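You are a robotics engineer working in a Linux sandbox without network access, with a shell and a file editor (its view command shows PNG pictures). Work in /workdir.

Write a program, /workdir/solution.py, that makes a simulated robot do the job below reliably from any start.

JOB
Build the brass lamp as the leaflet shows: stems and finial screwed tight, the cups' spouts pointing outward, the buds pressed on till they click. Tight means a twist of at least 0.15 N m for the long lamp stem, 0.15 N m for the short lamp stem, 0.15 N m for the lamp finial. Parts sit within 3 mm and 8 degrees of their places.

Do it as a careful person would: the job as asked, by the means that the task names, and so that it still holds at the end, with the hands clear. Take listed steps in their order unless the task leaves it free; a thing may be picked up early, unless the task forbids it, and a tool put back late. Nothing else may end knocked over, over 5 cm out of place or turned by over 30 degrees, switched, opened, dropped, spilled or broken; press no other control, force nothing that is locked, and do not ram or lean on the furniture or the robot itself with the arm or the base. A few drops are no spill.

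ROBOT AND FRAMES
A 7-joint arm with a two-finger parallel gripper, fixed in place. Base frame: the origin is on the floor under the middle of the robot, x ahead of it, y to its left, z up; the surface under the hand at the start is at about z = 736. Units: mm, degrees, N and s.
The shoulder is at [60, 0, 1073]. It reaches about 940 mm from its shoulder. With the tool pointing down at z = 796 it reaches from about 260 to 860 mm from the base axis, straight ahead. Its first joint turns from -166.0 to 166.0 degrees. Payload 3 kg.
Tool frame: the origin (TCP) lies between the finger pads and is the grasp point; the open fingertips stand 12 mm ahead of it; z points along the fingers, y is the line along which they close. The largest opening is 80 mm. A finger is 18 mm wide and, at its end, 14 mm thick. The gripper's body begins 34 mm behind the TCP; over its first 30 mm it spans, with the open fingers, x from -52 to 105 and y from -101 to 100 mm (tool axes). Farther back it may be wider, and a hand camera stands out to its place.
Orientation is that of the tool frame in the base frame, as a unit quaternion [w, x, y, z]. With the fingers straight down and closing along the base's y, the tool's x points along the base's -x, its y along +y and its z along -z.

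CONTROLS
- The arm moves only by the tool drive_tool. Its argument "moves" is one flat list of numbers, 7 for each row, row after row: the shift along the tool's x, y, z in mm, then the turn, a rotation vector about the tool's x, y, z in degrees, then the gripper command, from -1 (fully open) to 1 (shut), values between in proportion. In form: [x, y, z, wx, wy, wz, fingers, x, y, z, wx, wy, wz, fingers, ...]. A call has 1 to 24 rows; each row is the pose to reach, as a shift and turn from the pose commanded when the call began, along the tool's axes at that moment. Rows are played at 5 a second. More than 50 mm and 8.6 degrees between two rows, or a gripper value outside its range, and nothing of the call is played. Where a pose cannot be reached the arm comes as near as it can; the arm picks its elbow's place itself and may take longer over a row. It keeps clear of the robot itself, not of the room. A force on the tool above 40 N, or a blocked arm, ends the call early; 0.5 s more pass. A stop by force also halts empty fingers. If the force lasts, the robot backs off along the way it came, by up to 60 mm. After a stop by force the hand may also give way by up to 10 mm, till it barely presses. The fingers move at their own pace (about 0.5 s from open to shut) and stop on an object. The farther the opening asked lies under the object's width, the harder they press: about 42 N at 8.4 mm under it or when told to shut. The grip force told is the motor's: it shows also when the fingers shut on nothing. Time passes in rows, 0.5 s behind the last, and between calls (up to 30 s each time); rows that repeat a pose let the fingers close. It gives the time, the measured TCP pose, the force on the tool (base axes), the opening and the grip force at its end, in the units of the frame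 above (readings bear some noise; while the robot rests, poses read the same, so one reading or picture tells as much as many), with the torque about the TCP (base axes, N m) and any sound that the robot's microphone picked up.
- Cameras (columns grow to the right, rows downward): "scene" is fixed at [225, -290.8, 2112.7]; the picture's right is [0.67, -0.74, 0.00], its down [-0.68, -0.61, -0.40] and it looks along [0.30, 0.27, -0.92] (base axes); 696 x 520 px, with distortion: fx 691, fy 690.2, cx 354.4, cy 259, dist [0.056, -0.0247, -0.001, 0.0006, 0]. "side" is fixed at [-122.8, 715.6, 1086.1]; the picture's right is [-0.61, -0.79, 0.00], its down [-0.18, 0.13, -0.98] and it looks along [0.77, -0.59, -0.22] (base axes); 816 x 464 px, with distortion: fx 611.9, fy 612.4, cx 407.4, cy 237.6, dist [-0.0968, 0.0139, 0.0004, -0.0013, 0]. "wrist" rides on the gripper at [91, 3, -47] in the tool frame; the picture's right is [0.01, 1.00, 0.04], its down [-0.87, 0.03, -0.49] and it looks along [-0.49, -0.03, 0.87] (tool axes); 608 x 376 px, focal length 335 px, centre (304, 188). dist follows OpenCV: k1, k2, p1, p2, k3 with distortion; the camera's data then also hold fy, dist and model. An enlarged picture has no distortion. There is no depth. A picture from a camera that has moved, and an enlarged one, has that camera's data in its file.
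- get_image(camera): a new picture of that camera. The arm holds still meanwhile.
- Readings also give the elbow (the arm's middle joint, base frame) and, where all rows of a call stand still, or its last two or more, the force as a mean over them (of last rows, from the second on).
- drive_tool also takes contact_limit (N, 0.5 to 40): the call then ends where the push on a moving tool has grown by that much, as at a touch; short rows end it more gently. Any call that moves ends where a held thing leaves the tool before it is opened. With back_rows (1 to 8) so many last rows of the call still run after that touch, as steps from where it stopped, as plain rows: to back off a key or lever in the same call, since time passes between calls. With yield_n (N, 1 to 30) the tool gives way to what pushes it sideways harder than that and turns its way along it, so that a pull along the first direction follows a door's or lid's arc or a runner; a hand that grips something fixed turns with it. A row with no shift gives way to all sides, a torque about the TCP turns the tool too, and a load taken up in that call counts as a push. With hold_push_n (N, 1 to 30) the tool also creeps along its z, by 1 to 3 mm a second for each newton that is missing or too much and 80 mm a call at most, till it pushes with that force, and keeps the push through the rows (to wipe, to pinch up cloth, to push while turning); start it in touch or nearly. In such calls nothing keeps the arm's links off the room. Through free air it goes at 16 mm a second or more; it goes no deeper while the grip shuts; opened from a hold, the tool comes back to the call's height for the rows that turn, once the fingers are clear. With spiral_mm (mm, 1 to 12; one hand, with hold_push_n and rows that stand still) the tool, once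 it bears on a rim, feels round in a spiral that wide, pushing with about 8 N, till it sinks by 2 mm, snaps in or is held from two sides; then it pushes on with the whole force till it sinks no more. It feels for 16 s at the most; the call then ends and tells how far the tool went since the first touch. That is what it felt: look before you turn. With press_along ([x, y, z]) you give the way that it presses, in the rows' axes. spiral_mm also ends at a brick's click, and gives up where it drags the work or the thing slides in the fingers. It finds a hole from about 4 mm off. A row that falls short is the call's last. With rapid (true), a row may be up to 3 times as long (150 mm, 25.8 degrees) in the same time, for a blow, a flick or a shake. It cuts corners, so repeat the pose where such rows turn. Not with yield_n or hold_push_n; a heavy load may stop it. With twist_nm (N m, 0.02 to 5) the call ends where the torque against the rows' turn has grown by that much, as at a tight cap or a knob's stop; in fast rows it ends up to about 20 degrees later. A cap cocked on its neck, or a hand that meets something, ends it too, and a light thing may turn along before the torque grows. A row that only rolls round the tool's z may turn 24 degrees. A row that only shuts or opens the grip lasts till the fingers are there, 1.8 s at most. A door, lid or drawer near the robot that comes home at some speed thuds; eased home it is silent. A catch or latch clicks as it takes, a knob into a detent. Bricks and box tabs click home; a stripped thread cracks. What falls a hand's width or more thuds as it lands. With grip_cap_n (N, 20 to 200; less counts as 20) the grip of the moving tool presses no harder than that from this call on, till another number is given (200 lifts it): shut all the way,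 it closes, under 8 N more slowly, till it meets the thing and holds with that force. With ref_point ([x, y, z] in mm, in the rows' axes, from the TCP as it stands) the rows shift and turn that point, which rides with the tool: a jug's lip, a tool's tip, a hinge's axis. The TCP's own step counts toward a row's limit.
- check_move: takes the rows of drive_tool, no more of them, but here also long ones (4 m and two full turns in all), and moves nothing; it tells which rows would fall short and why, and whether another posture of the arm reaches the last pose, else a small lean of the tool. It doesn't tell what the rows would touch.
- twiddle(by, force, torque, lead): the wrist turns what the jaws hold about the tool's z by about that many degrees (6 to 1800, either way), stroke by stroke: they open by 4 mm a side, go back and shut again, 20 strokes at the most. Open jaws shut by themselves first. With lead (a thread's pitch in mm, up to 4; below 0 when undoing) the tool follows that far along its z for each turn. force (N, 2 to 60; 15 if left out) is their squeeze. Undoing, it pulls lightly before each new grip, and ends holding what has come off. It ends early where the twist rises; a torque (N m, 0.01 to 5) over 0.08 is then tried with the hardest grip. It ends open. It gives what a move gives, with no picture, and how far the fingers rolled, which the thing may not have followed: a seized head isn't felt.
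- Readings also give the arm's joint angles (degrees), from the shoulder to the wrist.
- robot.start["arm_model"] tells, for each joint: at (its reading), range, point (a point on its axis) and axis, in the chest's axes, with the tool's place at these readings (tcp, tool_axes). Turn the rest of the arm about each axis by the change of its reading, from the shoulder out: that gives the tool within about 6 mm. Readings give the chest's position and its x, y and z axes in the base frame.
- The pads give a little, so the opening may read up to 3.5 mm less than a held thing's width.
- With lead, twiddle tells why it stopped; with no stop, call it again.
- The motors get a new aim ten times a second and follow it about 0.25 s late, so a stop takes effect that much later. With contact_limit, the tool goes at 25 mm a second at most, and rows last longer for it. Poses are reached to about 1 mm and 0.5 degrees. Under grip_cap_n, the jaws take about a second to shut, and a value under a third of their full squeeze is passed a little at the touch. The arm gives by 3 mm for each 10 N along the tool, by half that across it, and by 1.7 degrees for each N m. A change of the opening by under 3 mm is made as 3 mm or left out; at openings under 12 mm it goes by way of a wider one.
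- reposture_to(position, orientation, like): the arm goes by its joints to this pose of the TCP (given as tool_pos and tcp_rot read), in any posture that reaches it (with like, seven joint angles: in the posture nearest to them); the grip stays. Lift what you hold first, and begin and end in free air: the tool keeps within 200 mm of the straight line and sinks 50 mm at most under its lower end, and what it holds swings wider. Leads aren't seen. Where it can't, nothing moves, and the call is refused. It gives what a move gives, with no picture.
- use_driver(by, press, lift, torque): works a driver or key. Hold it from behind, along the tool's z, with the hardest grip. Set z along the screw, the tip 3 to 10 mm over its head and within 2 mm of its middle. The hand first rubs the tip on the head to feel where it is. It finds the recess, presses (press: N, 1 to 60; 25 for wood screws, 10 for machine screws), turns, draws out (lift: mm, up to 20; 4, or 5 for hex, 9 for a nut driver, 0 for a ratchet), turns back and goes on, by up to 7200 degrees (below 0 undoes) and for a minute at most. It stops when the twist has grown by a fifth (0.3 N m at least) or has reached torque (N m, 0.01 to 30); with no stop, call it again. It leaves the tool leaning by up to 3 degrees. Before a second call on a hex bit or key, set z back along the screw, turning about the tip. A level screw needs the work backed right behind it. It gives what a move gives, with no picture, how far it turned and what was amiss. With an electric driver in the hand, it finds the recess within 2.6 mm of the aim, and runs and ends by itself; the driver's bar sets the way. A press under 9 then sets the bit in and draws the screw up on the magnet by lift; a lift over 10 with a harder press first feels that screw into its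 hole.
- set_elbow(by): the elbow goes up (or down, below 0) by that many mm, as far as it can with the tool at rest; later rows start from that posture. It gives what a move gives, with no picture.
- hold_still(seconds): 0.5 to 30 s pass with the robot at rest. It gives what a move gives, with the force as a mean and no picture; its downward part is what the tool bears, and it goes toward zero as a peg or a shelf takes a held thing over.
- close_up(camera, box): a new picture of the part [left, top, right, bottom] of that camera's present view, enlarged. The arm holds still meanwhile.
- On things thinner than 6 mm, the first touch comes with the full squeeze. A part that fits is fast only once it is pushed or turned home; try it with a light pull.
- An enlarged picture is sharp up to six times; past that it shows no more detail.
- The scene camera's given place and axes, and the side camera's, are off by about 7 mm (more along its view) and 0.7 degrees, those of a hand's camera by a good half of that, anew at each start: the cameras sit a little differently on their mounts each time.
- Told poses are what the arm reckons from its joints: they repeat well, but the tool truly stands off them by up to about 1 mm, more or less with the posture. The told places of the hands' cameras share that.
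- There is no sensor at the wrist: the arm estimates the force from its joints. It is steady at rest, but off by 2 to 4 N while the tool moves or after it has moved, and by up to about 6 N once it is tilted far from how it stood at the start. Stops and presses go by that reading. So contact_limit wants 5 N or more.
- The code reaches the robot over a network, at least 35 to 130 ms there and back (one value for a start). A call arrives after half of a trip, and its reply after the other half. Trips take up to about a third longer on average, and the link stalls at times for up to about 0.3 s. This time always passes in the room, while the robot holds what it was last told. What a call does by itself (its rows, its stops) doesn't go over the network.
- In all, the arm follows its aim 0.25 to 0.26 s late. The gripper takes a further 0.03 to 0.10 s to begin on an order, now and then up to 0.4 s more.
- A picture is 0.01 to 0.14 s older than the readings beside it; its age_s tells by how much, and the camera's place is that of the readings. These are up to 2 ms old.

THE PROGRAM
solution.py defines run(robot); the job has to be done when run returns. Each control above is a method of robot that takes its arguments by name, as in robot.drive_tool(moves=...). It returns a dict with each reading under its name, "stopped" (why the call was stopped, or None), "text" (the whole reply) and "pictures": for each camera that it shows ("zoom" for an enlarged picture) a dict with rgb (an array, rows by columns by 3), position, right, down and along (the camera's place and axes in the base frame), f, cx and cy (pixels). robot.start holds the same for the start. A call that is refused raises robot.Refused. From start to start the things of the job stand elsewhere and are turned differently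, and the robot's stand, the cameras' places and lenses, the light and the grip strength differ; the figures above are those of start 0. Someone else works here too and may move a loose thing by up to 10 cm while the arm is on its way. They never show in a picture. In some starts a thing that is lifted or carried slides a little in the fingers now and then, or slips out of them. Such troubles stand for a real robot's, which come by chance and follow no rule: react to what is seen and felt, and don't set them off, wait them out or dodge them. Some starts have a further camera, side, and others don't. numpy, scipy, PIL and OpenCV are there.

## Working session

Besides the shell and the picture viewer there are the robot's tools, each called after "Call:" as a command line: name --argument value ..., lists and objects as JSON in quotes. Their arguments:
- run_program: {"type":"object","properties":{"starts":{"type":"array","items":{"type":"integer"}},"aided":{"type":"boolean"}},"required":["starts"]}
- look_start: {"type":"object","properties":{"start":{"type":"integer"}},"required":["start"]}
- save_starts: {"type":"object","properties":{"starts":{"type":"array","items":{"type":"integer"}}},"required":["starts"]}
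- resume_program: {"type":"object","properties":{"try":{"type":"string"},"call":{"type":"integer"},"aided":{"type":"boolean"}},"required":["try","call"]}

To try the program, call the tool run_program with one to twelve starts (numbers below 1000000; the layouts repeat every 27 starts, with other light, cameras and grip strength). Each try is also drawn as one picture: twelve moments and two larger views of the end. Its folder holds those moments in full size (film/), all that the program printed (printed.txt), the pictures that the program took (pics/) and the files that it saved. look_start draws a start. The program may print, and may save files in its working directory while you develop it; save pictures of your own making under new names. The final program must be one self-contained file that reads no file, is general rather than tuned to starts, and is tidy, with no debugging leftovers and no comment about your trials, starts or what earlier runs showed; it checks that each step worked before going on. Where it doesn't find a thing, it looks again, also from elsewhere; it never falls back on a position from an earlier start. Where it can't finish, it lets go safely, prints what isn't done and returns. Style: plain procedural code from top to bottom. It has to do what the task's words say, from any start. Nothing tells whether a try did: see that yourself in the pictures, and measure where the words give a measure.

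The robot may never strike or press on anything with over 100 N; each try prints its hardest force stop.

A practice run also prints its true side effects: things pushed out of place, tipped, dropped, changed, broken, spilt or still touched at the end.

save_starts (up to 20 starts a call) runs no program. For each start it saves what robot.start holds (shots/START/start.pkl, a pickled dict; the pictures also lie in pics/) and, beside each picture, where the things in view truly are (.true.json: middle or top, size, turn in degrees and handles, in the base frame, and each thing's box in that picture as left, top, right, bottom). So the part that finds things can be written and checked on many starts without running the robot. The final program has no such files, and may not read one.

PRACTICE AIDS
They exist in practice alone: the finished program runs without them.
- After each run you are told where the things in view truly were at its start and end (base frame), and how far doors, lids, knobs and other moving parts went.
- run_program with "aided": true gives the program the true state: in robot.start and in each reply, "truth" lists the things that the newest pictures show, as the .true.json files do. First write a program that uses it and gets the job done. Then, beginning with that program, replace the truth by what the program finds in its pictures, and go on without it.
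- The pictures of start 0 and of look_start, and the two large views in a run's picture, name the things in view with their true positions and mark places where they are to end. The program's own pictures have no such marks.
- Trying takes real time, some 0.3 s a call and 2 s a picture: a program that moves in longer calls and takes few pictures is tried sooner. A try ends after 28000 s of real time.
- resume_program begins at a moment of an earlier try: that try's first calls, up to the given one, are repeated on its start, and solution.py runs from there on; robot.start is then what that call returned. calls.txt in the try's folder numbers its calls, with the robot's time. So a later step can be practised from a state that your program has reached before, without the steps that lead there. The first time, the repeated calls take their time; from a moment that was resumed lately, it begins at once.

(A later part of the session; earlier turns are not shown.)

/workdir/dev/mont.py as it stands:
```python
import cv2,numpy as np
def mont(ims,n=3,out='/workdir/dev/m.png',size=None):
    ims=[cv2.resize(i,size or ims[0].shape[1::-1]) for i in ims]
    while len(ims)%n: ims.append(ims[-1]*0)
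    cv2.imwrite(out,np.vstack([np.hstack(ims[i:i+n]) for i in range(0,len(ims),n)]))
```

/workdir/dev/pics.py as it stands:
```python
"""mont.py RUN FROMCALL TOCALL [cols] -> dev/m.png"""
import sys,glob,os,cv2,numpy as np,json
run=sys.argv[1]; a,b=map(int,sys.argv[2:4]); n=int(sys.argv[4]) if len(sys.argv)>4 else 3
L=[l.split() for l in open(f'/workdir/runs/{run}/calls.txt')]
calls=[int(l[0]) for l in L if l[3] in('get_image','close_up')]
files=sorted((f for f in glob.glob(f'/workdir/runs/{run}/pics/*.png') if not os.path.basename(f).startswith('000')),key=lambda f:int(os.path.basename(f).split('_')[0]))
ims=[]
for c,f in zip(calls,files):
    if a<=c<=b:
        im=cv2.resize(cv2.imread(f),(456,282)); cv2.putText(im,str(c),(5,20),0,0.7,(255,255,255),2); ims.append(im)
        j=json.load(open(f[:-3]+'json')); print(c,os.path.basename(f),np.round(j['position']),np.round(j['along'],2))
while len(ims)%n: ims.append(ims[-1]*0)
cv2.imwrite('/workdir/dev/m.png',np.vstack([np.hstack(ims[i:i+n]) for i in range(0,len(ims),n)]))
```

```bash
cd /workdir && sed -n '531,1036p' runs/043_start248/log.txt | grep -v "^  #" | cut -c1-250 | head -120; echo; sed -n '536,548p;605,622p' runs/043_start248/log.txt | cut -c1-330
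```

```text
CHECKPOINT 391 built 6 cpu 66
PICK cup [ 692.75 -286.52  743.3 ] tilt 0 score 0.93 {'p': array([ 692.75, -286.52,  758.3 ]), 'width': 39.9, 'regrasps': 0, 'cost': -12.7251393158182, 'jaws': 51.9} 0.0
MISHAP the cup left the fingers ['pick_up', 'play']
LAMP [622.93 159.46 743.12] [-0.35 -0.12  0.44] turn 0.1 score 0.86
forget bud [ 765.28 -234.75  755.58] tilt 122 score 0.18
  recognise [ 616. -276.  756.] [('cup', 180, 0.92), ('cup', 180, 0.92), ('cup', 180, 0.92), ('cup', 180, 0.92), ('cup', 180, 0.92)] 3
  recognise [ 762. -235.  756.] [('bud', 90, 0.96), ('bud', 90, 0.95), ('bud', 90, 0.95)] 4
puzzles []
STOCK [] 
   bowl [ 822.06 -136.47  751.34] r=774 tilt=0 0.89 
   cup [617.35 -23.82 751.38] r=558 tilt=0 0.94 
   cup [422.13 -87.04 743.31] r=372 tilt=0 0.84 
   bud [674.77 -60.24 758.6 ] r=618 tilt=90 0.90 
   bud [ 816.55 -252.9   750.25] r=798 tilt=90 0.88 
   bud [374.73 421.71 750.52] r=526 tilt=90 0.94 
   bud [ 549.86 -194.85  750.39] r=527 tilt=90 0.94 
   finial [385.16 243.45 756.59] r=406 tilt=92 0.90 
   cup [ 620.53 -282.91  757.42] r=628 tilt=180 0.92 
   bud [ 771.73 -235.33  750.06] r=750 tilt=90 0.96
CHECKPOINT 445 built 6 cpu 72
PICK cup [422.94 -86.86 743.2 ] tilt 0 score 0.92 {'p': array([422.94, -86.86, 758.2 ]), 'width': 39.9, 'regrasps': 0, 'cost': 4.08551941789743, 'jaws': 51.9} 5.122641880461742e-06
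MISHAP the cup left the fingers ['mount', 'travel', 'play']
LAMP [623.02 159.36 743.18] [-0.03 -0.08  0.1 ] turn 0.1 score 0.85
LAMP [623.   159.22 743.31] [-0.02 -0.13  0.13] turn 0.0 score 0.91
NOTE take hold cup 31.9
puzzles []
  recognise [649. 796. 756.] [('bud', 90, 0.28), ('bud', 122, 0.31)] 5
  recognise [642. 799. 756.] [('bud', 90, 0.28), ('bud', 90, 0.26), ('bud', 90, 0.26)] 5
  recognise [649. 781. 756.] [('bud', 122, 0.29), ('bud', 110, 0.29), ('bud', 124, 0.35), ('bud', 90, 0.25)] 5
  recognise [631. 807. 756.] [('bud', 122, 0.18), ('bud', 59, 0.28), ('bud', 90, 0.23)] 5
puzzles [array([649.24, 796.29, 756.5 ])]
STOCK ['cup'] 
   bowl [ 822.64 -136.4   751.13] r=775 tilt=0 0.90 
   cup [617.35 -23.81 751.21] r=558 tilt=0 0.94 
   bud [674.77 -60.37 758.43] r=618 tilt=90 0.90 
   bud [ 816.42 -253.54  749.94] r=798 tilt=90 0.90 
   bud [374.71 422.   750.34] r=526 tilt=90 0.95 
   bud [ 549.84 -194.68  750.07] r=527 tilt=90 0.93 
   finial [384.65 243.43 755.64] r=406 tilt=89 0.89 
   cup [ 620.33 -282.97  757.47] r=628 tilt=180 0.91 
   bud [ 771.58 -235.43  750.5 ] r=750 tilt=90 0.97
CHECKPOINT 570 built 6 cpu 81
PICK cup [617.49 -23.51 751.01] tilt 0 score 0.94 {'p': array([617.49, -23.51, 766.01]), 'width': 39.9, 'regrasps': 1, 'cost': 60.05974585300557, 'jaws': 51.9} 4.829673059703055e-06
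HOLD cup [-0.01 -0.46  1.26] [ 0. -0.  0.] 0.44 -> 0.97 taken
HOLD cup [ 0.14 -0.52  0.87] [ 0.07 -1.26 -2.35] 0.44 -> 0.98 
HOLD cup [-1.95 -0.25  1.49] [-0.15 -5.13 -0.69] 0.44 -> 1.00 
SET DOWN cup {'p': array([500.94, -59.75, 758.51]), 'width': 39.1, 'spot': array([500.98, -59.69, 743.5 ]), 'regrasps': 0, 'cost': 52.12295204053393, 'jaws': 51.1} lean 8.537736562175269e-07 tilt 0.11434348470509324
   touch [ 0.16  0.05 -0.61]
CHECKPOINT 594 built 6 cpu 86
PICK cup [500.98 -59.85 743.44] tilt 0 score 0.87 {'p': array([500.98, -59.85, 758.44]), 'width': 39.9, 'regrasps': 0, 'cost': -9.821196779851693, 'jaws': 51.9} 3.078324652960873e-06
HOLD cup [-0.02 -0.8   1.32] [ 0.  0. -0.] 0.39 -> 0.93 taken
HOLD cup [-0.14 -0.53  1.62] [ 0.07  1.03 -1.58] 0.39 -> 0.98 
HOLD cup [-1.43 -0.35  2.63] [-0.06  0.79 -1.51] 0.39 -> 0.98 
LAMP [623.01 159.18 743.43] [ 0.01 -0.05  0.12] turn -0.1 score 0.92
LAMP [622.93 158.96 743.19] [-0.08 -0.22 -0.24] turn -0.0 score 0.93
SLIP ON cup -0.9 [-0.1   0.18  0.87]
CHECKPOINT 618 built 7 cpu 88
PICK cup [ 620.12 -282.51  756.35] tilt 176 score 0.63 {'p': array([ 620.3 , -283.22,  757.27]), 'width': 41, 'regrasps': 2, 'cost': 455.60205206431436, 'jaws': 53} 0.0
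MISHAP the fingers got no proper hold of the cup ['pick_up']
LAMP [623.04 159.53 743.14] [-0.28  0.19  0.37] turn 0.0 score 0.86
forget cup [ 620.24 -282.99  757.9 ] tilt 180 score 0.00
  recognise [ 541. -321.  756.] [('cup', 180, 0.94), ('cup', 180, 0.94)] 1
  recognise [ 545. -303.  756.] [] 2
puzzles [array([ 540.92, -320.59,  756.5 ])]
  recognise [ 542. -320.  756.] [('cup', 180, 0.94)] 1
  recognise [ 544. -325.  756.] [('cup', 180, 0.95), ('cup', 180, 0.95), ('cup', 180, 0.95)] 5
  recognise [643. 800. 756.] [('bud', 90, 0.28), ('bud', 90, 0.27)] 5
  recognise [648. 796. 756.] [('bud', 90, 0.28), ('bud', 122, 0.31)] 5
  recognise [640. 814. 756.] [('bud', 0, 0.24)] 5
  recognise [649. 780. 756.] [('bud', 122, 0.3), ('bud', 90, 0.3), ('bud', 108, 0.42), ('bud', 122, 0.23)] 5
puzzles [array([642.87, 800.1 , 756.5 ])]
STOCK ['cup'] 
   bowl [ 822.71 -136.45  751.22] r=775 tilt=0 0.91 
   bud [674.74 -60.27 758.38] r=618 tilt=90 0.90 
   bud [ 816.71 -253.48  749.98] r=798 tilt=90 0.90 
   bud [374.68 421.83 750.37] r=526 tilt=90 0.95 
   bud [ 549.99 -194.63  750.12] r=527 tilt=90 0.94 
   finial [384.56 243.38 756.21] r=406 tilt=90 0.89 
   bud [ 771.72 -235.5   750.21] r=750 tilt=90 0.96 
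   cup [ 546.46 -327.46  757.4 ] r=586 tilt=180 0.95
CHECKPOINT 737 built 7 cpu 99
PICK cup [ 546.09 -327.29  757.36] tilt 180 score 0.96 {'p': array([ 548.96, -326.68,  759.98]), 'width': 41, 'regrasps': 1, 'cost': 302.30990574729134, 'jaws': 53} 48.00000000000003
HOLD cup [-0.04 -1.37  0.5 ] [ 0. -0. -0.] 0.50 -> 0.59 taken
HOLD cup [-0.19 -0.35  0.47] [ 0.   -2.75 -9.19] 0.50 -> 0.97 taken
HOLD cup [-0.19 -0.35  0.47] [ 0.   -2.75 -9.19] 0.50 -> 0.97 
HOLD cup [-0.06 -1.18  0.93] [ 0. -0. -0.] 0.38 -> 0.58 taken
HOLD cup [-0.19 -0.36  1.02] [ 0.02 -2.85 -9.25] 0.38 -> 0.98 taken
HOLD cup [ 0.13 -0.38  0.71] [ 0.45 -2.64 -8.81] 0.38 -> 0.98 
HOLD cup [-0.05  0.07 -0.5 ] [ 0. -0. -0.] 0.86 -> 0.96 taken
HOLD cup [-0.09  0.16 -0.46] [-0.03 -0.87 -0.41] 0.86 -> 0.96 
HOLD cup [-0.09  0.16 -0.46] [-0.03 -0.87 -0.41] 0.86 -> 0.96 
SET DOWN cup {'p': array([497.64, -73.3 , 773.71]), 'width': 38.8, 'spot': array([499.3, -71. , 743.5]), 'regrasps': 0, 'cost': 141.7465213653878, 'jaws': 50.8} lean 37.0 tilt 92.4219340906747
   touch [-0.24 -0.3  -0.71]
CHECKPOINT 772 built 7 cpu 105
PICK cup [500.35 -93.23 742.98] tilt 0 score 0.92 {'p': array([500.35, -93.23, 757.98]), 'width': 39.9, 'regrasps': 0, 'cost': -31.095362745064932, 'jaws': 51.9} 2.091309795559937e-06
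HOLD cup [-0.03  0.13  0.49] [0. 0. 0.] 0.87 -> 0.93 taken
HOLD cup [-0.26  0.28  1.25] [-0.06  1.99 -0.45] 0.87 -> 0.97 
HOLD cup [-0.26  0.28  1.25] [-0.06  1.99 -0.45] 0.87 -> 0.97 
LAMP [622.99 159.25 743.4 ] [-0.05 -0.28  0.25] turn 0.2 score 0.90
LAMP [623.14 159.29 743.22] [ 0.15  0.04 -0.17] turn 0.0 score 0.91
SLIP ON cup -0.6 [-0.09 -0.26  0.63]
CHECKPOINT 795 built 8 cpu 106

  #396 drive_tool n=2 to=[-0.3,60.1,-0.1,0.1,0.0,-0.0,-0.5] -> t=841.6 p=[692.5,-286.7,881.7] F=[-0.6,0.1,-0.8] T=[-0.06,-0.01,0.0] op=60.0 gf=0.1 q=[-21,37,-3,92,3,50,99]
  #397 get_image camera=wrist -> 
  #398 drive_tool n=3 to=[-0.1,0.0,64.7,-0.0,-0.1,-0.0,-0.5] -> t=843.0 p=[692.3,-286.7,817.9] F=[-2.2,-1.9,0.1] T=[0.11,-0.36,0.04] op=60.0 gf=0.0 q=[-21,44,-3,91,4,44,98]
  #399 get_image camera=wrist -> 
PICK cup [ 692.75 -286.52  743.3 ] tilt 0 score 0.93 {'p': array([ 692.75, -286.52,  758.3 ]), 'width': 39.9, 'regrasps': 0, 'cost': -12.7251393158182, 'jaws': 51.9} 0.0
  #400 drive_tool n=2 to=[0.3,0.2,9.3,0.0,-0.1,-0.7,-0.3] -> t=844.5 p=[692.6,-286.4,808.2] F=[-0.7,-0.7,0.5] T=[-0.07,-0.19,-0.02] op=51.9 gf=0.0 q=[-21,45,-3,91,4,43,98]
  #401 drive_tool contact_limit=7 n=10 to=[-0.1,0.1,50.0,-0.0,-0.1,-0.1,-0.3] -> t=847.3 p=[693.0,-286.1,758.4] F=[-1.7,1.2,1.0] T=[0.0,-0.21,-0.06] op=51.9 gf=0.0 q=[-21,51,-3,88,4,40,98]
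  #402 drive_tool n=2 to=[0.0,0.0,0.0,0.0,0.0,0.0,1.0] -> t=848.5 p=[692.8,-286.2,758.2] F=[-2.4,1.2,1.1] mF=[-2.4,1.22,1.07] T=[-0.05,-0.31,-0.02] op=38.3 gf=33.1 q=[-20,51,-3,88,4,40,98]
  #403 drive_tool n=7 to=[-0.3,-0.1,-125.0,-0.1,0.1,-0.1,1.0] -> stopped=stopped in row 6: the held thing left the tool; the commanded pose is now the measured one t=850.3 p=[692.6,-286.4,857.5] F=[-0.9,1.2,1.6] T=[-0.06,-0.13,-0.03] op=0.0 gf=23.5 q=[-21,40,-3,92,2,47,98]
MISHAP the cup left the fingers ['pick_up', 'play']
  #404 drive_tool n=2 to=[0.0,0.0,0.0,0.0,0.0,0.0,0.8] -> t=851.5 p=[692.5,-286.4,857.5] F=[-0.9,1.4,1.7] mF=[-0.94,1.45,1.67] T=[-0.07,-0.11,-0.06] op=6.1 gf=0.1 q=[-21,40,-3,92,2,47,98]
  #405 drive_tool contact_limit=7 n=15 to=[-0.1,-0.2,-70.0,0.0,0.0,0.0,0.8] -> t=855.1 p=[691.9,-286.2,927.4] F=[-1.5,0.6,-0.1] T=[-0.06,-0.13,0.01] op=6.1 gf=0.1 q=[-20,33,-4,91,2,54,98]
  #406 drive_tool n=21 to=[235.9,-429.2,-155.9,-7.5,-4.0,-120.3,0.8] -> t=860.0 p=[473.1,152.5,1081.1] F=[-0.3,1.4,0.1] mF=[-0.81,1.57,-0.1] T=[-0.23,-0.12,-0.14] op=6.1 gf=0.0 q=[2,-23,17,142,4,53,20]
  #446 drive_tool n=24 to=[153.2,122.5,96.1,13.6,-1.6,-163.8,-0.5] -> t=922.9 p=[463.0,-56.1,897.5] F=[-1.9,0.7,1.5] T=[-0.12,-0.32,0.0] op=60.0 gf=0.0 q=[-12,-4,4,153,1,33,-149]
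  #447 drive_tool n=7 to=[-48.1,1.4,15.7,0.1,2.3,-37.2,-0.5] -> t=924.9 p=[424.5,-26.7,883.6] F=[-0.7,0.5,2.6] mF=[-0.78,0.63,2.15] T=[-0.01,-0.19,-0.04] op=60.0 gf=0.1 q=[-7,-8,3,162,0,26,-182]
  #448 get_image camera=wrist -> 
  #449 drive_tool n=2 to=[-0.1,60.1,0.1,0.0,0.0,0.0,-0.5] -> t=926.1 p=[422.0,-87.4,883.8] F=[-1.2,2.0,-0.8] T=[-0.16,-0.17,0.0] op=60.0 gf=0.0 q=[-11,-7,-2,161,0,26,-191]
  #450 get_image camera=wrist -> 
  #451 drive_tool n=3 to=[0.1,-0.1,65.2,-0.0,0.0,0.0,-0.5] -> t=927.4 p=[423.1,-87.1,818.1] F=[-2.3,-0.6,2.1] T=[-0.02,-0.26,0.01] op=60.0 gf=0.1 q=[-10,5,-2,160,0,13,-191]
  #452 get_image camera=wrist -> 
PICK cup [422.94 -86.86 743.2 ] tilt 0 score 0.92 {'p': array([422.94, -86.86, 758.2 ]), 'width': 39.9, 'regrasps': 0, 'cost': 4.08551941789743, 'jaws': 51.9} 5.122641880461742e-06
  #453 drive_tool n=2 to=[0.5,-0.2,10.0,0.0,0.0,0.9,-0.3] -> t=928.9 p=[422.8,-86.9,808.3] F=[-1.7,-0.8,2.2] T=[0.07,-0.32,0.03] op=51.9 gf=0.1 q=[-10,8,-2,160,1,11,-191]
  #454 drive_tool contact_limit=7 n=11 to=[0.1,-0.1,50.0,0.0,0.0,-0.0,-0.3] -> t=931.7 p=[423.3,-86.8,757.8] F=[-1.4,2.0,0.6] T=[-0.12,-0.3,-0.08] op=51.9 gf=0.1 q=[-14,19,0,157,-2,2,-188]
  #455 drive_tool n=2 to=[0.0,0.0,0.0,0.0,0.0,0.0,1.0] -> t=933.4 p=[423.3,-86.9,758.0] F=[-1.5,2.2,1.0] mF=[-1.51,2.09,0.97] T=[-0.15,-0.32,-0.08] op=38.6 gf=32.6 q=[-14,19,0,157,-2,2,-188]
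  #456 drive_tool n=7 to=[-0.0,-0.1,-125.1,-0.0,-0.0,-0.1,1.0] -> t=935.5 p=[421.9,-86.6,883.3] F=[-0.8,1.0,-0.1] T=[-0.14,-0.18,0.0] op=38.6 gf=32.7 q=[-17,-7,3,161,1,26,-191]
  #457 drive_tool n=15 to=[112.7,-172.8,-94.6,-0.1,-0.0,77.6,1.0] -> stopped=stopped in row 5: the held thing left the tool; the commanded pose is now the measured one t=937.1 p=[460.5,-55.6,903.3] F=[0.1,1.7,0.8] T=[-0.24,-0.07,-0.05] op=0.0 gf=25.3 q=[-16,-6,8,155,1,31,-167] heard=thud
MISHAP the cup left the fingers ['mount', 'travel', 'play']
  #458 drive_tool n=2 to=[0.0,0.0,0.0,0.0,0.0,0.0,0.8] -> t=938.1 p=[460.4,-55.7,903.3] F=[-0.1,2.3,0.7] mF=[-0.05,2.24,0.65] T=[-0.33,-0.12,-0.06] op=6.1 gf=0.1 q=[-16,-6,8,155,1,31,-167] heard=thud,thud
  #459 drive_tool contact_limit=7 n=15 to=[-0.0,0.3,-70.0,0.0,0.0,0.0,0.8] -> t=941.7 p=[459.8,-55.6,973.2] F=[-0.4,0.1,-0.2] T=[-0.08,-0.06,-0.09] op=6.1 gf=0.2 q=[-14,-16,7,152,2,43,-168]
  #460 drive_tool n=24 to=[-64.1,-198.6,-108.8,9.9,-1.8,162.4,0.8] -> t=947.2 p=[473.6,152.6,1081.4] F=[-0.9,1.4,0.3] T=[-0.24,-0.15,-0.09] op=6.1 gf=0.0 q=[-29,-33,46,141,25,58,5]
  #461 drive_tool n=2 to=[0.1,0.2,0.0,0.0,0.0,-0.1,0.8] -> t=948.2 p=[473.7,152.9,1081.5] F=[-0.9,1.4,0.4] T=[-0.22,-0.15,-0.09] op=6.1 gf=0.0 q=[-29,-33,46,141,25,58,5]
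```

```bash
cd /workdir && sed -n '985,1075p' runs/043_start244/log.txt | grep -v "^  #" | cut -c1-200 | grep -i -E "finial|MISHAP"; echo; sed -n '210,330p' runs/043_start245/log.txt | grep -v "^  #" | cut -c1-200 | grep -i -E "long stem|MISHAP"
```

```text
PICK finial [757.28 -36.09 756.97] tilt 90 score 0.65 {'p': array([770.52, -57.95, 768.04]), 'width': 26.6, 'regrasps': 1, 'cost': 109.74399099432867, 'jaws': 38.6} 29.76756436675376
MISHAP the fingers got no proper hold of the finial ['pick_up']
forget finial [757.28 -36.09 756.97] tilt 90 score 0.00
  recognise [ 742. -115.  750.] [('finial', 93, 0.96)] 5
   finial [759.55 -99.35 759.57] r=707 tilt=93 0.96
PICK finial [759.75 -99.51 759.02] tilt 93 score 0.96 {'p': array([ 735.09, -115.81,  763.45]), 'width': 26.6, 'regrasps': 1, 'cost': 87.25262123474442, 'jaws': 38.6} 50.51310229237609
HOLD finial [-0.05 -0.61  0.27] [ 0.  0. -0.] 0.77 -> 0.97 taken
HOLD finial [-0.58 -0.82  1.18] [0.01 1.6  1.11] 0.77 -> 0.98 
HOLD finial [-1.86 -0.45  1.95] [-0.05 -1.09  0.14] 0.77 -> 0.95 
SET DOWN finial {'p': array([ 610.22, -188.07,  775.28]), 'width': 27.8, 'spot': array([ 609.64, -184.8 ,  744.6 ]), 'regrasps': 0, 'cost': 39.62865214234296, 'jaws': 39.8} lean 37.0 tilt 4.7710233363

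PICK long stem [ 519.97 -276.24  761.98] tilt 90 score 0.65 {'p': array([ 531.09, -216.76,  770.83]), 'width': 25.7, 'regrasps': 1, 'cost': 129.6995560906093, 'jaws': 37.7} 47.87965320481186
MISHAP the fingers got no proper hold of the long stem ['pick_up']
forget long stem [ 519.97 -276.24  761.98] tilt 90 score 0.00
  recognise [ 457. -309.  760.] [('long stem', 90, 0.92), ('finial', 87, 0.52), ('long stem', 90, 0.51), ('long stem', 0, 0.24), ('finial', 0, 0.26)] 5
   long stem [ 420.78 -328.94  762.02] r=488 tilt=90 0.92
PICK long stem [ 420.33 -328.98  761.86] tilt 90 score 0.94 {'p': array([ 445.08, -314.33,  772.66]), 'width': 29.6, 'regrasps': 1, 'cost': 150.34440338418662, 'jaws': 36.6} 36.40446626159667
HOLD long stem [0.06 0.23 0.38] [-0. -0. -0.] 0.93 -> 0.99 taken
HOLD long stem [ 0.68  0.26 -0.69] [ 0.   -1.66 -0.67] 0.93 -> 1.00 
HOLD long stem [ 0.68  0.26 -0.69] [ 0.   -1.66 -0.67] 0.93 -> 1.00 
SET DOWN long stem {'p': array([ 225.12, -390.8 ,  777.45]), 'width': 31.1, 'spot': array([ 223.46, -381.35,  747.2 ]), 'regrasps': 0, 'cost': 33.53557645369476, 'jaws': 43.1} lean 54.0 tilt 4.0938441
```

```bash
cd /workdir && grep -n "def take_stock" -A62 src/d_find.py; grep -n "def coverage" -A16 src/*.py; grep -n "def fitted" -A22 src/*.py; python3 dev/pics.py 043_start245 153 158
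```

```text
223:def take_stock(views, centre, radius):
224-    """Brings the list of loose parts up to date round a place. Gives the places of brass that it can't make out."""
225-    for part in [part for part in S["parts"] if apart(middle_of(part), centre) < radius]:
226-        showing = best_views(middle_of(part), views)
227-        hide(showing, everything_but(part))
228-        if not covered(part, showing):
229-            part.update(refit(part, showing))
230-            if not credible(part):
231-                #D log("forget", part["kind"], part["p"], f"tilt {tilt_of(part['R']):.0f} score {part['score']:.2f}")
232-                forget(part)
233-    hide(views, everything_but(None))
234-    waiting = [patch for view in views for patch in patches(view)
235-               if apart(patch["place"], centre) < radius and confirmed(patch, views)]
236-    waiting.sort(key=lambda patch: (not patch["whole"], patch["scale"] / patch["size"]))
237-    puzzles = []
238-    for patch in waiting:
239-        showing = best_views(patch["place"], views)
240-        hide(showing + [patch["view"]], everything_but(None))
241-        for rest in patches(patch["view"]):
242-            tries = sum(apart(place, rest["place"]) < 25 for place in puzzles)
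243-            if apart(rest["place"], patch["place"]) > patch["size"] / 2 or tries > 2:
244-                continue
245-            part = recognise(rest, showing)
246-            if part:
247-                S["parts"].append(part)
248-            else:
249-                puzzles.append(rest["place"])
250-    return thinned([place for place in puzzles
251-                    if all(apart(points_of(part), place).min() > 15 for part in everything_but(None))], 50)
252-
253-
254-def recognise(patch, views):
255-    """The part that a patch of brass shows, if at least two views bear it out."""
256-    likely = guesses(patch, sorted(set(STEPS[len(S["built"]):])))
257-    found = [refit(part, views) for part in likely[:5] if part["score"] > max(0.45, likely[0]["score"] - 0.13)]
258-    found = [refit(best_spin(part, views, range(0, 360, 10)), views) if part["kind"] == "cup" else part
259-             for part in found]
260-    #D log("  recognise", patch["place"].round(), [(p["kind"], round(tilt_of(p["R"])), round(float(p["score"]), 2)) for p in found], len(views))
261-    return max((part for part in found if credible(part) and not covered(part, views)),
262-               key=lambda part: part["score"], default=None)
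263-
264-
265-def credible(part):
266-    """Whether a part suits its views and lies on the table or a mat, neither floating nor sunk in."""
267-    points = points_of(part)
268-    heights = points[:, 2] - S["table"] - at_cells(S["floor"], points[:, None] + ring(8, 0, 4)).min(1)
269-    return part["score"] > 0.62 and -4 < heights.min() < 14 and reach_of(part["p"]) < 1000
270-
271-
272-def confirmed(patch, views):
273-    """Whether most views of its place show brass there."""
274-    votes = []
275-    for view in best_views(patch["place"], views):
276-        x, y = project(view, patch["place"]).astype(int)
277-        r = int((6 + patch["size"] / 4) * view["f"] / np.linalg.norm(patch["place"] - view["eye"]))
278-        window = np.s_[max(y - r, 0):y + r + 1, max(x - r, 0):x + r + 1]
279-        if not view["fingers"][y, x]:
280-            votes.append(((view["level"][window] > 0) & (view["hidden"][window] == 0)).mean() > 0.08)
281-    return len(votes) > 0 and np.mean(votes) > 0.55
282-
283-
284-def covered(part, views):
285-    """Whether fewer than two views show the better half of a part."""
src/c_see.py:170:def coverage(part, views):
src/c_see.py-171-    """How many more pixels of a part's visible silhouette show brass than don't."""
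src/c_see.py-172-    masks = [silhouette(view, SHAPES[part["kind"]], part["p"], part["R"]) for view in views]
src/c_see.py-173-    return sum(np.sign(view["level"][mask > view["hidden"]]).sum() for mask, view in zip(masks, views))
src/c_see.py-174-
src/c_see.py-175-
src/c_see.py-176-FREE = np.diag([1e-5, 1e-5, 1e-3, 0.3, 0.3, 0.05])
src/c_see.py-177-UPRIGHT = np.diag([1e-5, 1e-5, 1e-5, 1e7, 1e7, 0.05])
src/c_see.py-178-RESTING = np.diag([1e-5, 1e-5, 0.05, 1e7, 1e7, 0.05])
src/c_see.py-179-STANDING = np.diag([1e-5, 1e-5, 100, 1e7, 1e7, 0.05])
src/c_see.py-180-
src/c_see.py-181-
src/c_see.py-182-def camera_at(p, R):
src/c_see.py-183-    """A view without a picture: what the hand camera would take in with the tool at this pose."""
src/c_see.py-184-    position, axes = S["mount"]
src/c_see.py-185-    view = {"told": (p + R @ position, R @ axes), "f": S["lens"][0], "centre": S["lens"][1]}
src/c_see.py-186-    place_view(view)
src/d_find.py:201:def fitted(part, views, hold, reaches=(6, 4, 3, 3, 2, 2, 1.5)):
src/d_find.py-202-    p, R = fit(SHAPES[part["kind"]], part["p"], part["R"], views, hold, reaches)
src/d_find.py-203-    return dict(part, p=p, R=R, score=agreement(dict(part, p=p, R=R), views))
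src/d_find.py-204-
src/d_find.py-205-
src/d_find.py-206-def refit(part, views):
src/d_find.py-207-    """The part as the views show it, level on the table or a mat if that suits them, with its score."""
src/d_find.py-208-    free = fitted(part, views, FREE)
src/d_find.py-209-    rests = [fitted(rest, views, RESTING, (6, 4, 3, 2, 1.5)) for rest in likely_rests(free)]
src/d_find.py-210-    return max(rests + [free], key=lambda part: credible(part) + part["score"] - 0.1 * (part is free))
src/d_find.py-211-
src/d_find.py-212-
src/d_find.py-213-def best_views(point, views):
src/d_find.py-214-    showing = [view for view in views if shows(view, point, 5)]
src/d_find.py-215-    return sorted(showing, key=lambda view: np.linalg.norm(point - view["eye"]) / view["f"])[:5]
src/d_find.py-216-
src/d_find.py-217-
src/d_find.py-218-def best_spin(part, views, spins, measure=agreement):
src/d_find.py-219-    """The part, turned about its axis by that one of the angles which suits the views best."""
src/d_find.py-220-    return max((dict(part, R=part["R"] @ turn("z", spin)) for spin in spins), key=lambda spun: measure(spun, views))
src/d_find.py-221-
src/d_find.py-222-
src/d_find.py-223-def take_stock(views, centre, radius):
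154 181_wrist.png [ 478. -196.  967.] [-0.02 -0.1  -1.  ]
156 183_wrist.png [ 538. -207.  966.] [-0.02 -0.09 -1.  ]
158 185_wrist.png [ 531. -240.  915.] [-0.02 -0.1  -1.  ]
```

View /workdir/dev/m.png

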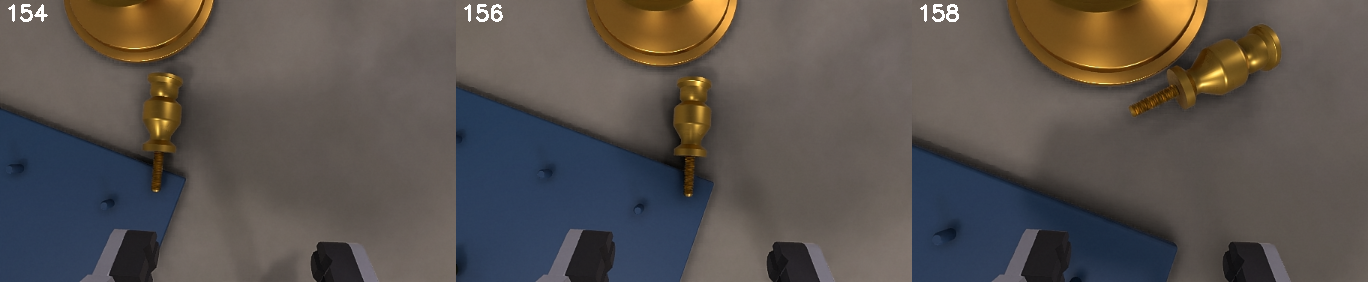

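```bash
cd /workdir && grep -n "def agreement" -A22 src/c_see.py; grep -n "def covered" -A12 src/d_find.py; grep -n "def hide" -A16 src/*.py; grep -n "def look_round" -A46 src/f_build.py; grep -n "look_round" src/*.py; cat dev/picks.py; cat dev/ed.py
```

```text
160:def agreement(part, views):
161-    """How well (0 to 1) the visible outline of a part lies on edges of brass."""
162-    marks = []
163-    for view in views:
164-        blur = 0.6 + 0.7 * np.linalg.norm(part["p"] - view["eye"]) / view["f"]
165-        errors = outline_errors(view, SHAPES[part["kind"]], part["p"], part["R"], 3 * blur)[0]
166-        marks += list(np.exp(-0.5 * (errors / blur) ** 2))
167-    return sum(marks) / max(len(marks), 30)
168-
169-
170-def coverage(part, views):
171-    """How many more pixels of a part's visible silhouette show brass than don't."""
172-    masks = [silhouette(view, SHAPES[part["kind"]], part["p"], part["R"]) for view in views]
173-    return sum(np.sign(view["level"][mask > view["hidden"]]).sum() for mask, view in zip(masks, views))
174-
175-
176-FREE = np.diag([1e-5, 1e-5, 1e-3, 0.3, 0.3, 0.05])
177-UPRIGHT = np.diag([1e-5, 1e-5, 1e-5, 1e7, 1e7, 0.05])
178-RESTING = np.diag([1e-5, 1e-5, 0.05, 1e7, 1e7, 0.05])
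179-STANDING = np.diag([1e-5, 1e-5, 100, 1e7, 1e7, 0.05])
180-
181-
182-def camera_at(p, R):
284:def covered(part, views):
285-    """Whether fewer than two views show the better half of a part."""
286-    masks = [silhouette(view, SHAPES[part["kind"]], part["p"], part["R"]) for view in views]
287-    return sum(2 * int((mask & view["hidden"]).sum()) < mask.sum() for mask, view in zip(masks, views)) < 2
288-
289-
290-def everything_but(part):
291-    return [other for other in S["parts"] + [S["lamp"]] if other and other is not part]
292-
293-
294-def forget(part):
295-    S["parts"] = [other for other in S["parts"] if other is not part]
296-
src/c_see.py:32:def hide(views, parts):
src/c_see.py-33-    """Marks what these parts, the fingers and what they hold cover in the views."""
src/c_see.py-34-    for view in views:
src/c_see.py-35-        mask = np.zeros_like(view["fingers"])
src/c_see.py-36-        for part in parts + view["held"]:
src/c_see.py-37-            if shows(view, middle_of(part), -130):
src/c_see.py-38-                mask |= silhouette(view, SHAPES[part["kind"]], part["p"], part["R"])
src/c_see.py-39-        view["hidden"] = view["fingers"] | cv2.dilate(mask, disc(int(view["f"] / 140) + 1))
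src/c_see.py-40-
src/c_see.py-41-
src/c_see.py-42-def shows(view, point, margin=0.0):
src/c_see.py-43-    """Whether a point lies inside a view by a margin in mm."""
src/c_see.py-44-    depth = (point - view["eye"]) @ view["axes"][:, 2]
src/c_see.py-45-    pixel = project(view, point)
src/c_see.py-46-    return depth > 20 and min(*pixel, *(view["level"].shape[::-1] - pixel)) * depth / view["f"] > margin
src/c_see.py-47-
src/c_see.py-48-
5:def look_round(p, R, centre):
6-    """Takes stock round a place from two poses behind a tool pose, and ends at the nearer one."""
7-    draw_map()
8-    views = []
9-    for aside in ((0, 60, 0), (0, -60, 0), (50, 0, -30), (0, 0, -50)):
10-        far = way_out(p, R) + R @ aside
11-        if arm_fits(far, R)[1][0] and hand_fits(far, R, skin(finger_blocks(80), 10), 6):
12-            travel(far, R)
13-            views.append(look())
14-            line(way_out(p, R), R)
15-            break
16-    else:
17-        travel(way_out(p, R), R)
18-    views.append(look())
19-    line(p - 60 * R[:, 2], R, step=25)
20-    views.append(look())
21-    known = len(S["parts"])
22-    puzzles = take_stock(views, centre, 75)
23-    S["stale"] |= len(S["parts"]) < known
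24-    if any(apart(place, centre) < 60 for place in puzzles):
25-        raise RuntimeError("something has come to lie in the hand's way")
26-
27-
28-def close_in(part, grasp):
29-    """Measures a part from where the hand is to take it, until the views and the grasp planned from them agree."""
30-    for attempt in range(3):
31-        S["jaws"], S["goal"] = max(grasp["jaws"], 60), grasp
32-        former, middle = grasp, middle_of(part)
33-        look_round(grasp["p"], grasp["R"], middle)
34-        if all(other is not part for other in S["parts"]):
35-            raise RuntimeError(f"the {part['kind']} isn't where it was")
36-        grasp, shift = plan_grasp(part, like=former), middle_of(part) - middle
37-        #D log("PICK", part["kind"], part["p"], f"tilt {tilt_of(part['R']):.0f} score {part['score']:.2f}", grasp and {k: v for k, v in grasp.items() if k != "R"}, grasp and 180 - tilt_of(grasp["R"]))
38-        if grasp and angle_between(former["R"], grasp["R"]) < 15:
39-            return grasp
40-        if (attempt or not grasp) and np.linalg.norm(shift) < 2.5:
41-            #D log("NOTE carried over", shift.round(1))
42-            return dict(former, p=former["p"] + shift)
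43-        if not grasp:
44-            break
45-    raise RuntimeError(f"no grasp suits the {part['kind']}")
46-
47-
48-def pick_up(part, grasp):
49-    """Takes a part and lifts it."""
50-    p, R = grasp["p"], grasp["R"]
51-    S["jaws"], S["goal"] = grasp["jaws"], grasp
src/f_build.py:5:def look_round(p, R, centre):
src/f_build.py:33:        look_round(grasp["p"], grasp["R"], middle)
src/f_build.py:139:    look_round(p, R, middle_of(part))
import re,glob,sys,collections,numpy as np
rows=[]
for f in sorted(glob.glob('/workdir/runs/0*_start*/log.txt')):
    run=f.split('/')[-2]
    if int(run[:3])<int(sys.argv[1]): continue
    L=open(f).read().split('\n')
    for i,l in enumerate(L):
        m=re.match(r"PICK (.*?) \[.*?\] tilt (\d+) .*'width': ([\d.]+), 'regrasps': (\d), 'cost': ([-\d.]+)",l)
        if not m: continue
        for k in range(i+1,min(i+7,len(L))):
            if L[k].startswith('PICK') or 'get_image' in L[k]: break
            if re.search(r'n=2 to=\[-?0.0,-?0.0,-?0.0,-?0.0,-?0.0,-?0.0,1.0\]',L[k]):
                op=float(re.search(r'op=([\d.]+)',L[k])[1]); gf=float(re.search(r'gf=([\d.]+)',L[k])[1])
                out=next((x[:40] for x in L[k:] if x.startswith(('MISHAP','CHECKPOINT'))),'')
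                rows.append((m[1],int(m[2]),float(m[3]),int(m[4]),round(float(m[5])),op,gf,run,L[k].split()[0],out if out.startswith('M') else ''));break
G=collections.defaultdict(list)
for r in rows: G[(r[0],'up' if r[1]<6 else 'tilted',r[3]==2)].append(r[5]-r[2])
for k in sorted(G): print(k,len(G[k]),np.percentile(G[k],[0,5,50,95,100]).round(1))
print()
for r in rows:
    if (abs(r[5]-r[2]+3)>3 and r[5]>8) or (r[0]=='cup' and r[1]>=6): print(*r)
def sub(f,a,b):
    p='/workdir/'+f; t=open(p).read(); assert t.count(a)==1,(f,t.count(a),a[:60]); open(p,'w').write(t.replace(a,b))
def func(f,name,new):
    import re
    p='/workdir/'+f; t=open(p).read()
    m=re.search(r'(?ms)^def '+name+r'\(.*?(?=\n\n\n\S|\n?\Z)',t); assert m,name
    open(p,'w').write(t[:m.start()]+new.strip('\n')+t[m.end():] if new.strip() else t[:m.start()]+t[m.end()+3:])
A,B,C,D,E,F=['src/'+n+'.py' for n in 'a_head b_arm c_see d_find e_plan f_build'.split()]
```

```bash
cd /workdir && sed -n '1620,1989p' dev/final_v5.py
```

```text
def let_go(opening):
    S["held"] = None
    set_jaws(opening)


# ---------------------------------------------------------------- building

def check_lamp(views, spins=(0,)):
    """Measures where the lamp stands and how it is turned."""
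    hide(views, S["parts"])
    lamp = best_spin(S["lamp"], views, spins)
    p = np.append(lamp["p"][:2], S["table"])
    p, R = fit(SHAPES["lamp"], p, lamp["R"], views, RESTING, (8, 6, 4, 3, 2, 1.5, 1.5))
    lamp = dict(lamp, p=p, R=R if len(S["built"]) > STEPS.index("branch") else S["lamp"]["R"])
    if agreement(lamp, views) < 0.5:
        raise RuntimeError("the lamp doesn't stand as it did")
    S["lamp"] = lamp


def look_from_above():
    draw_map()
    top = S["lamp"]["p"] + min(points_of(S["lamp"])[:, 2].max() - S["table"], 140) * UP
    views = [view for pitch, around in ((5, -80), (22, 0), (5, 85)) for view in go_and_look(top, pitch, 230, around)]
    if not views:
        raise RuntimeError("the lamp is out of reach")
    return views


def relocate_lamp():
    """Finds the lamp anew, in case it has been moved."""
    draw_map()
    views = [view for around in (-20, 20) for view in go_and_look(S["lamp"]["p"] + 60 * UP, 38, 400, around)]
    if not find_lamp(views) and not find_lamp(overview()):
        raise RuntimeError("the lamp isn't to be seen")
    check_lamp(look_from_above(), range(-8, 9, 4))


def free_stud():
    """The heights of the root and the tip of what stands free of the lamp's topmost stud."""
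    return next(SEATS[kind] for kind in STEPS[len(S["built"]):] if kind not in ("cup", "bud"))


def portable():
    """Whether enough of that stud stands free for the pads to bear the lamp's weight."""
    return np.ptp(free_stud()) > 25


def stud_grip(lamp):
    return grip_pose(lamp["p"] + (free_stud()[1] - 22) * UP, np.eye(3), bearing(lamp["p"]) + 180, 0)


def move_lamp():
    """Carries the lamp by its topmost stud, low over the table, to a place where it suits the work better."""
    spot, lift = plan_lamp_move()
    S["jaws"] = 80
    check_lamp(look_from_above())
    lamp = dict(S["lamp"], p=spot, R=turn("z", bearing(spot) - bearing(S["lamp"]["p"])) @ S["lamp"]["R"])
    (p, R), (there, turned) = stud_grip(S["lamp"]), stud_grip(lamp)
    S["jaws"] = 24
    travel(p + 60 * UP, R)
    if feel_to(p, R) and S["p"][2] > p[2] + 2:
        raise RuntimeError("the fingers met something over the lamp")
    set_jaws(0)
    S["checked"] = 0
    weight = -line(p + lift * UP, R, step=3, rest=6)["ft_force"][2]
    if weight < 12 or feel_to(there + lift * UP, turned):
        feel_to(np.append(S["p"][:2], p[2]), step=2)
        raise RuntimeError("the lamp didn't come along")
    S["lamp"] = lamp
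    feel_to(there - 3 * UP, step=1.5)
    set_jaws(24)
    line(there + 70 * UP, step=20)
    check_lamp(look_from_above(), range(-8, 9, 4))


def over_seat(place):
    return in_hand()["p"][2] - on_lamp(place)["p"][2]


def withstands_pull():
    """Whether a light pull leaves the held part where it is."""
    height = S["p"][2]
    line(S["p"] + 2.5 * UP)
    return feel_to(S["p"] + 15 * UP, step=1.5) and S["p"][2] < height + 4


def slip_on(place):
    """Lowers the held part over its stud or pin, feeling for the hole if it stays high, and starts its thread."""
    kind = place["kind"]
    seat, tip = SEATS[kind]
    p, R = mount_pose(place, S["held"])
    if not feel_to(p + (tip - seat + 3) * UP, R, step=4):
        feel_to(p - 5 * UP, R, step=2)
    for width, limit in ((3, 3), (5, max(3, LEAD * THREADS.get(kind, 0) + 1.5))):
        if limit < over_seat(place) < tip - seat + 4:
            play([S["aim"]], rest=4, hold_push_n=9, spiral_mm=width, press_along=(-S["R"][2]).tolist())
    if kind in THREADS:
        turned = mount_pose(dict(place, R=turn("z", -60) @ place["R"]), S["held"])
        line(S["p"] + turned[0] - p, turned[1], hold_push_n=8)
    if over_seat(place) > 3 and not (kind in FASTENED and withstands_pull()):
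        raise RuntimeError(f"the {kind} didn't go on")


def clicked():
    return "snap" in S["heard"] or "click" in S["heard"]


def press_home(place):
    """Presses a bud, harder each time, till it clicks: first in the grip, then with a fingertip on its point."""
    for force in (13, 18):
        if not clicked():
            play([S["aim"]], rest=6, hold_push_n=force)
    let_go(27)
    if not clicked():
        point = on_lamp(place)["p"] + 33 * UP + 6 * S["R"][:, 1]
        line(S["aim"][0] + 45 * UP)
        set_jaws(0)
        line(point + 12 * UP)
        feel_to(point - 2 * UP, step=2)
        for force in (20, 25, 30):
            if not clicked():
                play([S["aim"]], rest=6, hold_push_n=force)
    return clicked()


def screw_tight(kind):
    """Turns a threaded part down, and tells whether it came tight. A stop before the thread's end doesn't count."""
    play([S["aim"]], rest=5, hold_push_n=3)
    S["held"], rolled = None, 0
    for _ in range(6):
        reply = note(S["robot"].twiddle(by=1800, torque=0.25, lead=LEAD))
        rolled += reply["fingers rolled"]
        if S["opening"] < 8:
            raise RuntimeError(f"the {kind} came off its stud")
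        if "torque" in (reply["stopped"] or "") and rolled > 360 * THREADS[kind] - 220:
            reply = note(S["robot"].twiddle(by=20, force=60, torque=0.35, lead=LEAD))
            if "force" not in (reply["stopped"] or ""):
                return True
    return False


def record(built):
    S["built"], S["target"] = built, None
    SHAPES["lamp"] = SHAPES["foot"] + [piece for place in built for piece in pieces_of(place)]


def make_fast(place):
    """Slips the held part on, screws or presses it home if it is of such a kind, and leaves it."""
    kind, S["heard"] = place["kind"], ""
    slip_on(place)
    place = dict(place, held=S["held"], fast=True)
    if kind in THREADS:
        place["fast"] = screw_tight(kind)
        let_go(44)
    elif kind == "bud":
        place["fast"] = press_home(place)
    else:
        let_go(S["opening"] + 14)
    record(S["built"] + [place])
    line(S["aim"][0] + 70 * UP, step=20)


def mount():
    """Puts the held part on the lamp. Keeps hold of it if it has shifted in the fingers."""
    draw_map()
    places = mountings(S["held"])
    if not places:
        return
    place, kind = places[0], S["held"]["kind"]
    S["target"] = dict(place, held=S["held"])
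    seat, tip = SEATS[kind]
    p, R = mount_pose(place, S["held"])
    above = p + (tip - seat + 75) * UP
    beside = [above + side * R[:, 1] for side in (120, -120) if kind in ("cup", "bud")]
    travel(min((q for q in beside if arm_fits(q, R)[1][0]), key=lambda q: apart(q, S["p"]), default=above), R)
    if not check_hold():
        return
    line(above, R)
    views = [look()]
    check_lamp(views)
    p, R = mount_pose(place, S["held"])
    line(p + (tip - seat + 50) * UP, R, step=25)
    if feel_to(p + (tip - seat + 12) * UP, R):
        raise RuntimeError(f"the {kind} met something over the lamp")
    check_lamp(views + [look()])
    make_fast(place)


def take_hold(place):
    """Shuts the fingers on a loose part on the lamp, as it was held before, and tells whether they found it there."""
    kind = place["kind"]
    width = UPRIGHT_GRIPS[kind][1]
    p, R = mount_pose(place, place["held"])
    S["jaws"] = width + 12
    travel(p + 80 * UP, R)
    check_lamp([look()])
    p, R = mount_pose(place, place["held"])
    if feel_to(p + (5 if kind in FASTENED else 1) * UP, R):
        return False
    set_jaws(width - 8)
    if abs(S["opening"] - width) > 5:
        return False
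    set_jaws(0)
    return True


def leave_it():
    let_go(min(S["opening"] + 12, 80))
    line(S["aim"][0] + 70 * UP, step=20)


def reclaim(place):
    """Feels for a lost part at the place that it was bound for, and makes it fast if it has come to sit there."""
    S["target"] = None
    if take_hold(place):
        S["held"], S["target"] = place["held"], place
        make_fast(place)
    else:
        leave_it()


def measure_twists():
    """Measures from above by how much the cups and the bowl are turned amiss."""
    S["jaws"] = 80
    views = look_from_above()
    check_lamp(views, range(-36, 36, 4))
    for place in S["built"]:
        kind, others = place["kind"], [other for other in S["built"] if other is not place]
        if kind in ("cup", "bowl"):
            hide(views, S["parts"] + [on_lamp(other) for other in others] + [dict(S["lamp"], kind="foot")])
            measure = coverage if kind == "cup" else agreement
            part = best_spin(on_lamp(place), views, range(0, PERIODS[kind], 6), measure)
            R = fit(SHAPES[kind], part["p"], part["R"], views, RESTING, (3, 2, 1.5, 1.5))[1]
            place["twist"] = wrap(heading(R[:, 0]) - heading(on_lamp(place)["R"][:, 0]), PERIODS[kind])
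            if kind == "cup" and coverage(part, views) < 0:
                record(others)
                raise RuntimeError("a cup isn't on its arm")


def turn_back(place):
    """Turns a cup or the bowl back by its twist."""
    if take_hold(place):
        p, R = mount_pose(dict(place, R=turn("z", -np.clip(place["twist"], -25, 25)) @ place["R"]), place["held"])
        line(p + UP, R, rest=1)
    leave_it()


def true_up():
    """Checks the lamp, and rights the cups and the bowl for as long as nothing above them is in the hand's way."""
    last = S["built"][-1]["kind"]
    for attempt in range(3):
        measure_twists()
        crooked = [place for place in S["built"] if place["kind"] == {"bud": "cup"}.get(last, last)
                   and abs(place.get("twist", 0)) > 3 + attempt]
        if not crooked or attempt == 2:
            break
        for place in crooked:
            turn_back(place)
    S["checked"] = len(S["built"])


def get_clear():
    """Backs the hand out after a mishap."""
    if not S["held"] or S["opening"] < 8:
        let_go(min(S["opening"] + 6, 80))
    if S["p"][2] < S["table"] + 270:
        feel_to(S["p"] + (70 * UP if S["held"] else 10 * UP - 60 * S["R"][:, 2]))


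def begin(robot):
    S.update(robot=robot, heard="", held=None, jaws=80, table=740.0, lamp=None, parts=[], goal=None, failed=[],
             checked=0, leeway=LEEWAY, stale=True, upset=False, calibrated=False)
    S.update({name: blank() for name in ("floor", "blue", "pegs", "leaflets", "off mats")})
    record([])
    note(robot.start)
    learn_arm(robot.start)
    learn_camera(robot.start["pictures"]["wrist"])
    glimpse_mats(robot.start["pictures"]["scene"])


def recover():
    """After a mishap: frees the hand, finds the lamp again, and sets down what is still held or feels for it."""
    get_clear()
    if S["calibrated"]:
        relocate_lamp()
    if S["held"]:
        set_down()
    elif S["target"]:
        reclaim(S["target"])
    S["upset"], S["stale"] = False, True


def make_room():
    """For parts that are due but can't be taken: they are looked for anew, and the hand may go farther past the mats.

    If that hasn't helped and they lie close to the lamp, the lamp has to go aside.
    """
    due = due_parts()
    shut_in = any(apart(middle_of(part), S["lamp"]["p"]) < LAMP_ROOM - 15 for part in due)
    if shut_in and S["leeway"] > LEEWAY and portable():
        move_lamp()
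    for part in due:
        forget(part)
    S["leeway"] += 50
    raise RuntimeError(f"the hand couldn't get at the {due[0]['kind']}")


def advance():
    """Does the next thing: checks a finished step, or takes a part and mounts it or sets it down ready for that."""
    if S["upset"]:
        recover()
    done = len(S["built"])
    if done != S["checked"] and STEPS[done - 1] not in STEPS[done:]:
        return true_up()
    if S["stale"]:
        survey()
    if reach_of(S["lamp"]["p"]) > 710 and portable():
        return move_lamp()
    if done <= STEPS.index("branch"):
        S["lamp"]["R"] = turn("z", bearing(S["lamp"]["p"]) + 9)
    plan = choose_part()
    if not plan:
        return make_room()
    part, grasp = plan[0], close_in(*plan)
    pick_up(part, grasp)
    if part["kind"] == STEPS[done] and not grasp["regrasps"]:
        mount()
    if S["held"]:
        set_down()


def withdraw():
    """Leaves the hand empty and away from the lamp."""
    if S["upset"]:
        get_clear()
    draw_map()
    if S["held"]:
        p, R = S["held"]["taken"]
        travel(p + 60 * UP, R)
        feel_to(p - 10 * UP, R, step=3)
        let_go(S["opening"] + 9)
        line(way_out(p, R), R, step=20)
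    travel(*rest_pose())


def shortcomings():
    left = [f"a {kind} isn't mounted" for kind in STEPS[len(S["built"]):]]
    left += [f"a {place['kind']} may not be fast" for place in S["built"] if not place["fast"]]
    return left + [f"a {place['kind']} is turned amiss" for place in S["built"]
                   if abs(place.get("twist", 0) + BOWL_DRAG * (place["kind"] == "bowl")) > 8]


def run(robot):
    begin(robot)
    patience = PATIENCE
    while S["checked"] < len(STEPS) and patience > 0:
        done = len(S["built"])
        try:
            advance()
        except (RuntimeError, robot.Refused) as mishap:
            print("Trying again:", mishap)
            S["failed"] += [S["goal"]] if S["goal"] else []
            S["upset"], S["goal"] = True, None
        patience = PATIENCE if len(S["built"]) > done else patience - (3 if S["upset"] else 1)
    try:
        withdraw()
    except (RuntimeError, robot.Refused) as mishap:
        print("The hand stays where it is:", mishap)
    print("Not done: " + "; ".join(shortcomings()) if shortcomings() else "The lamp is built.")
```

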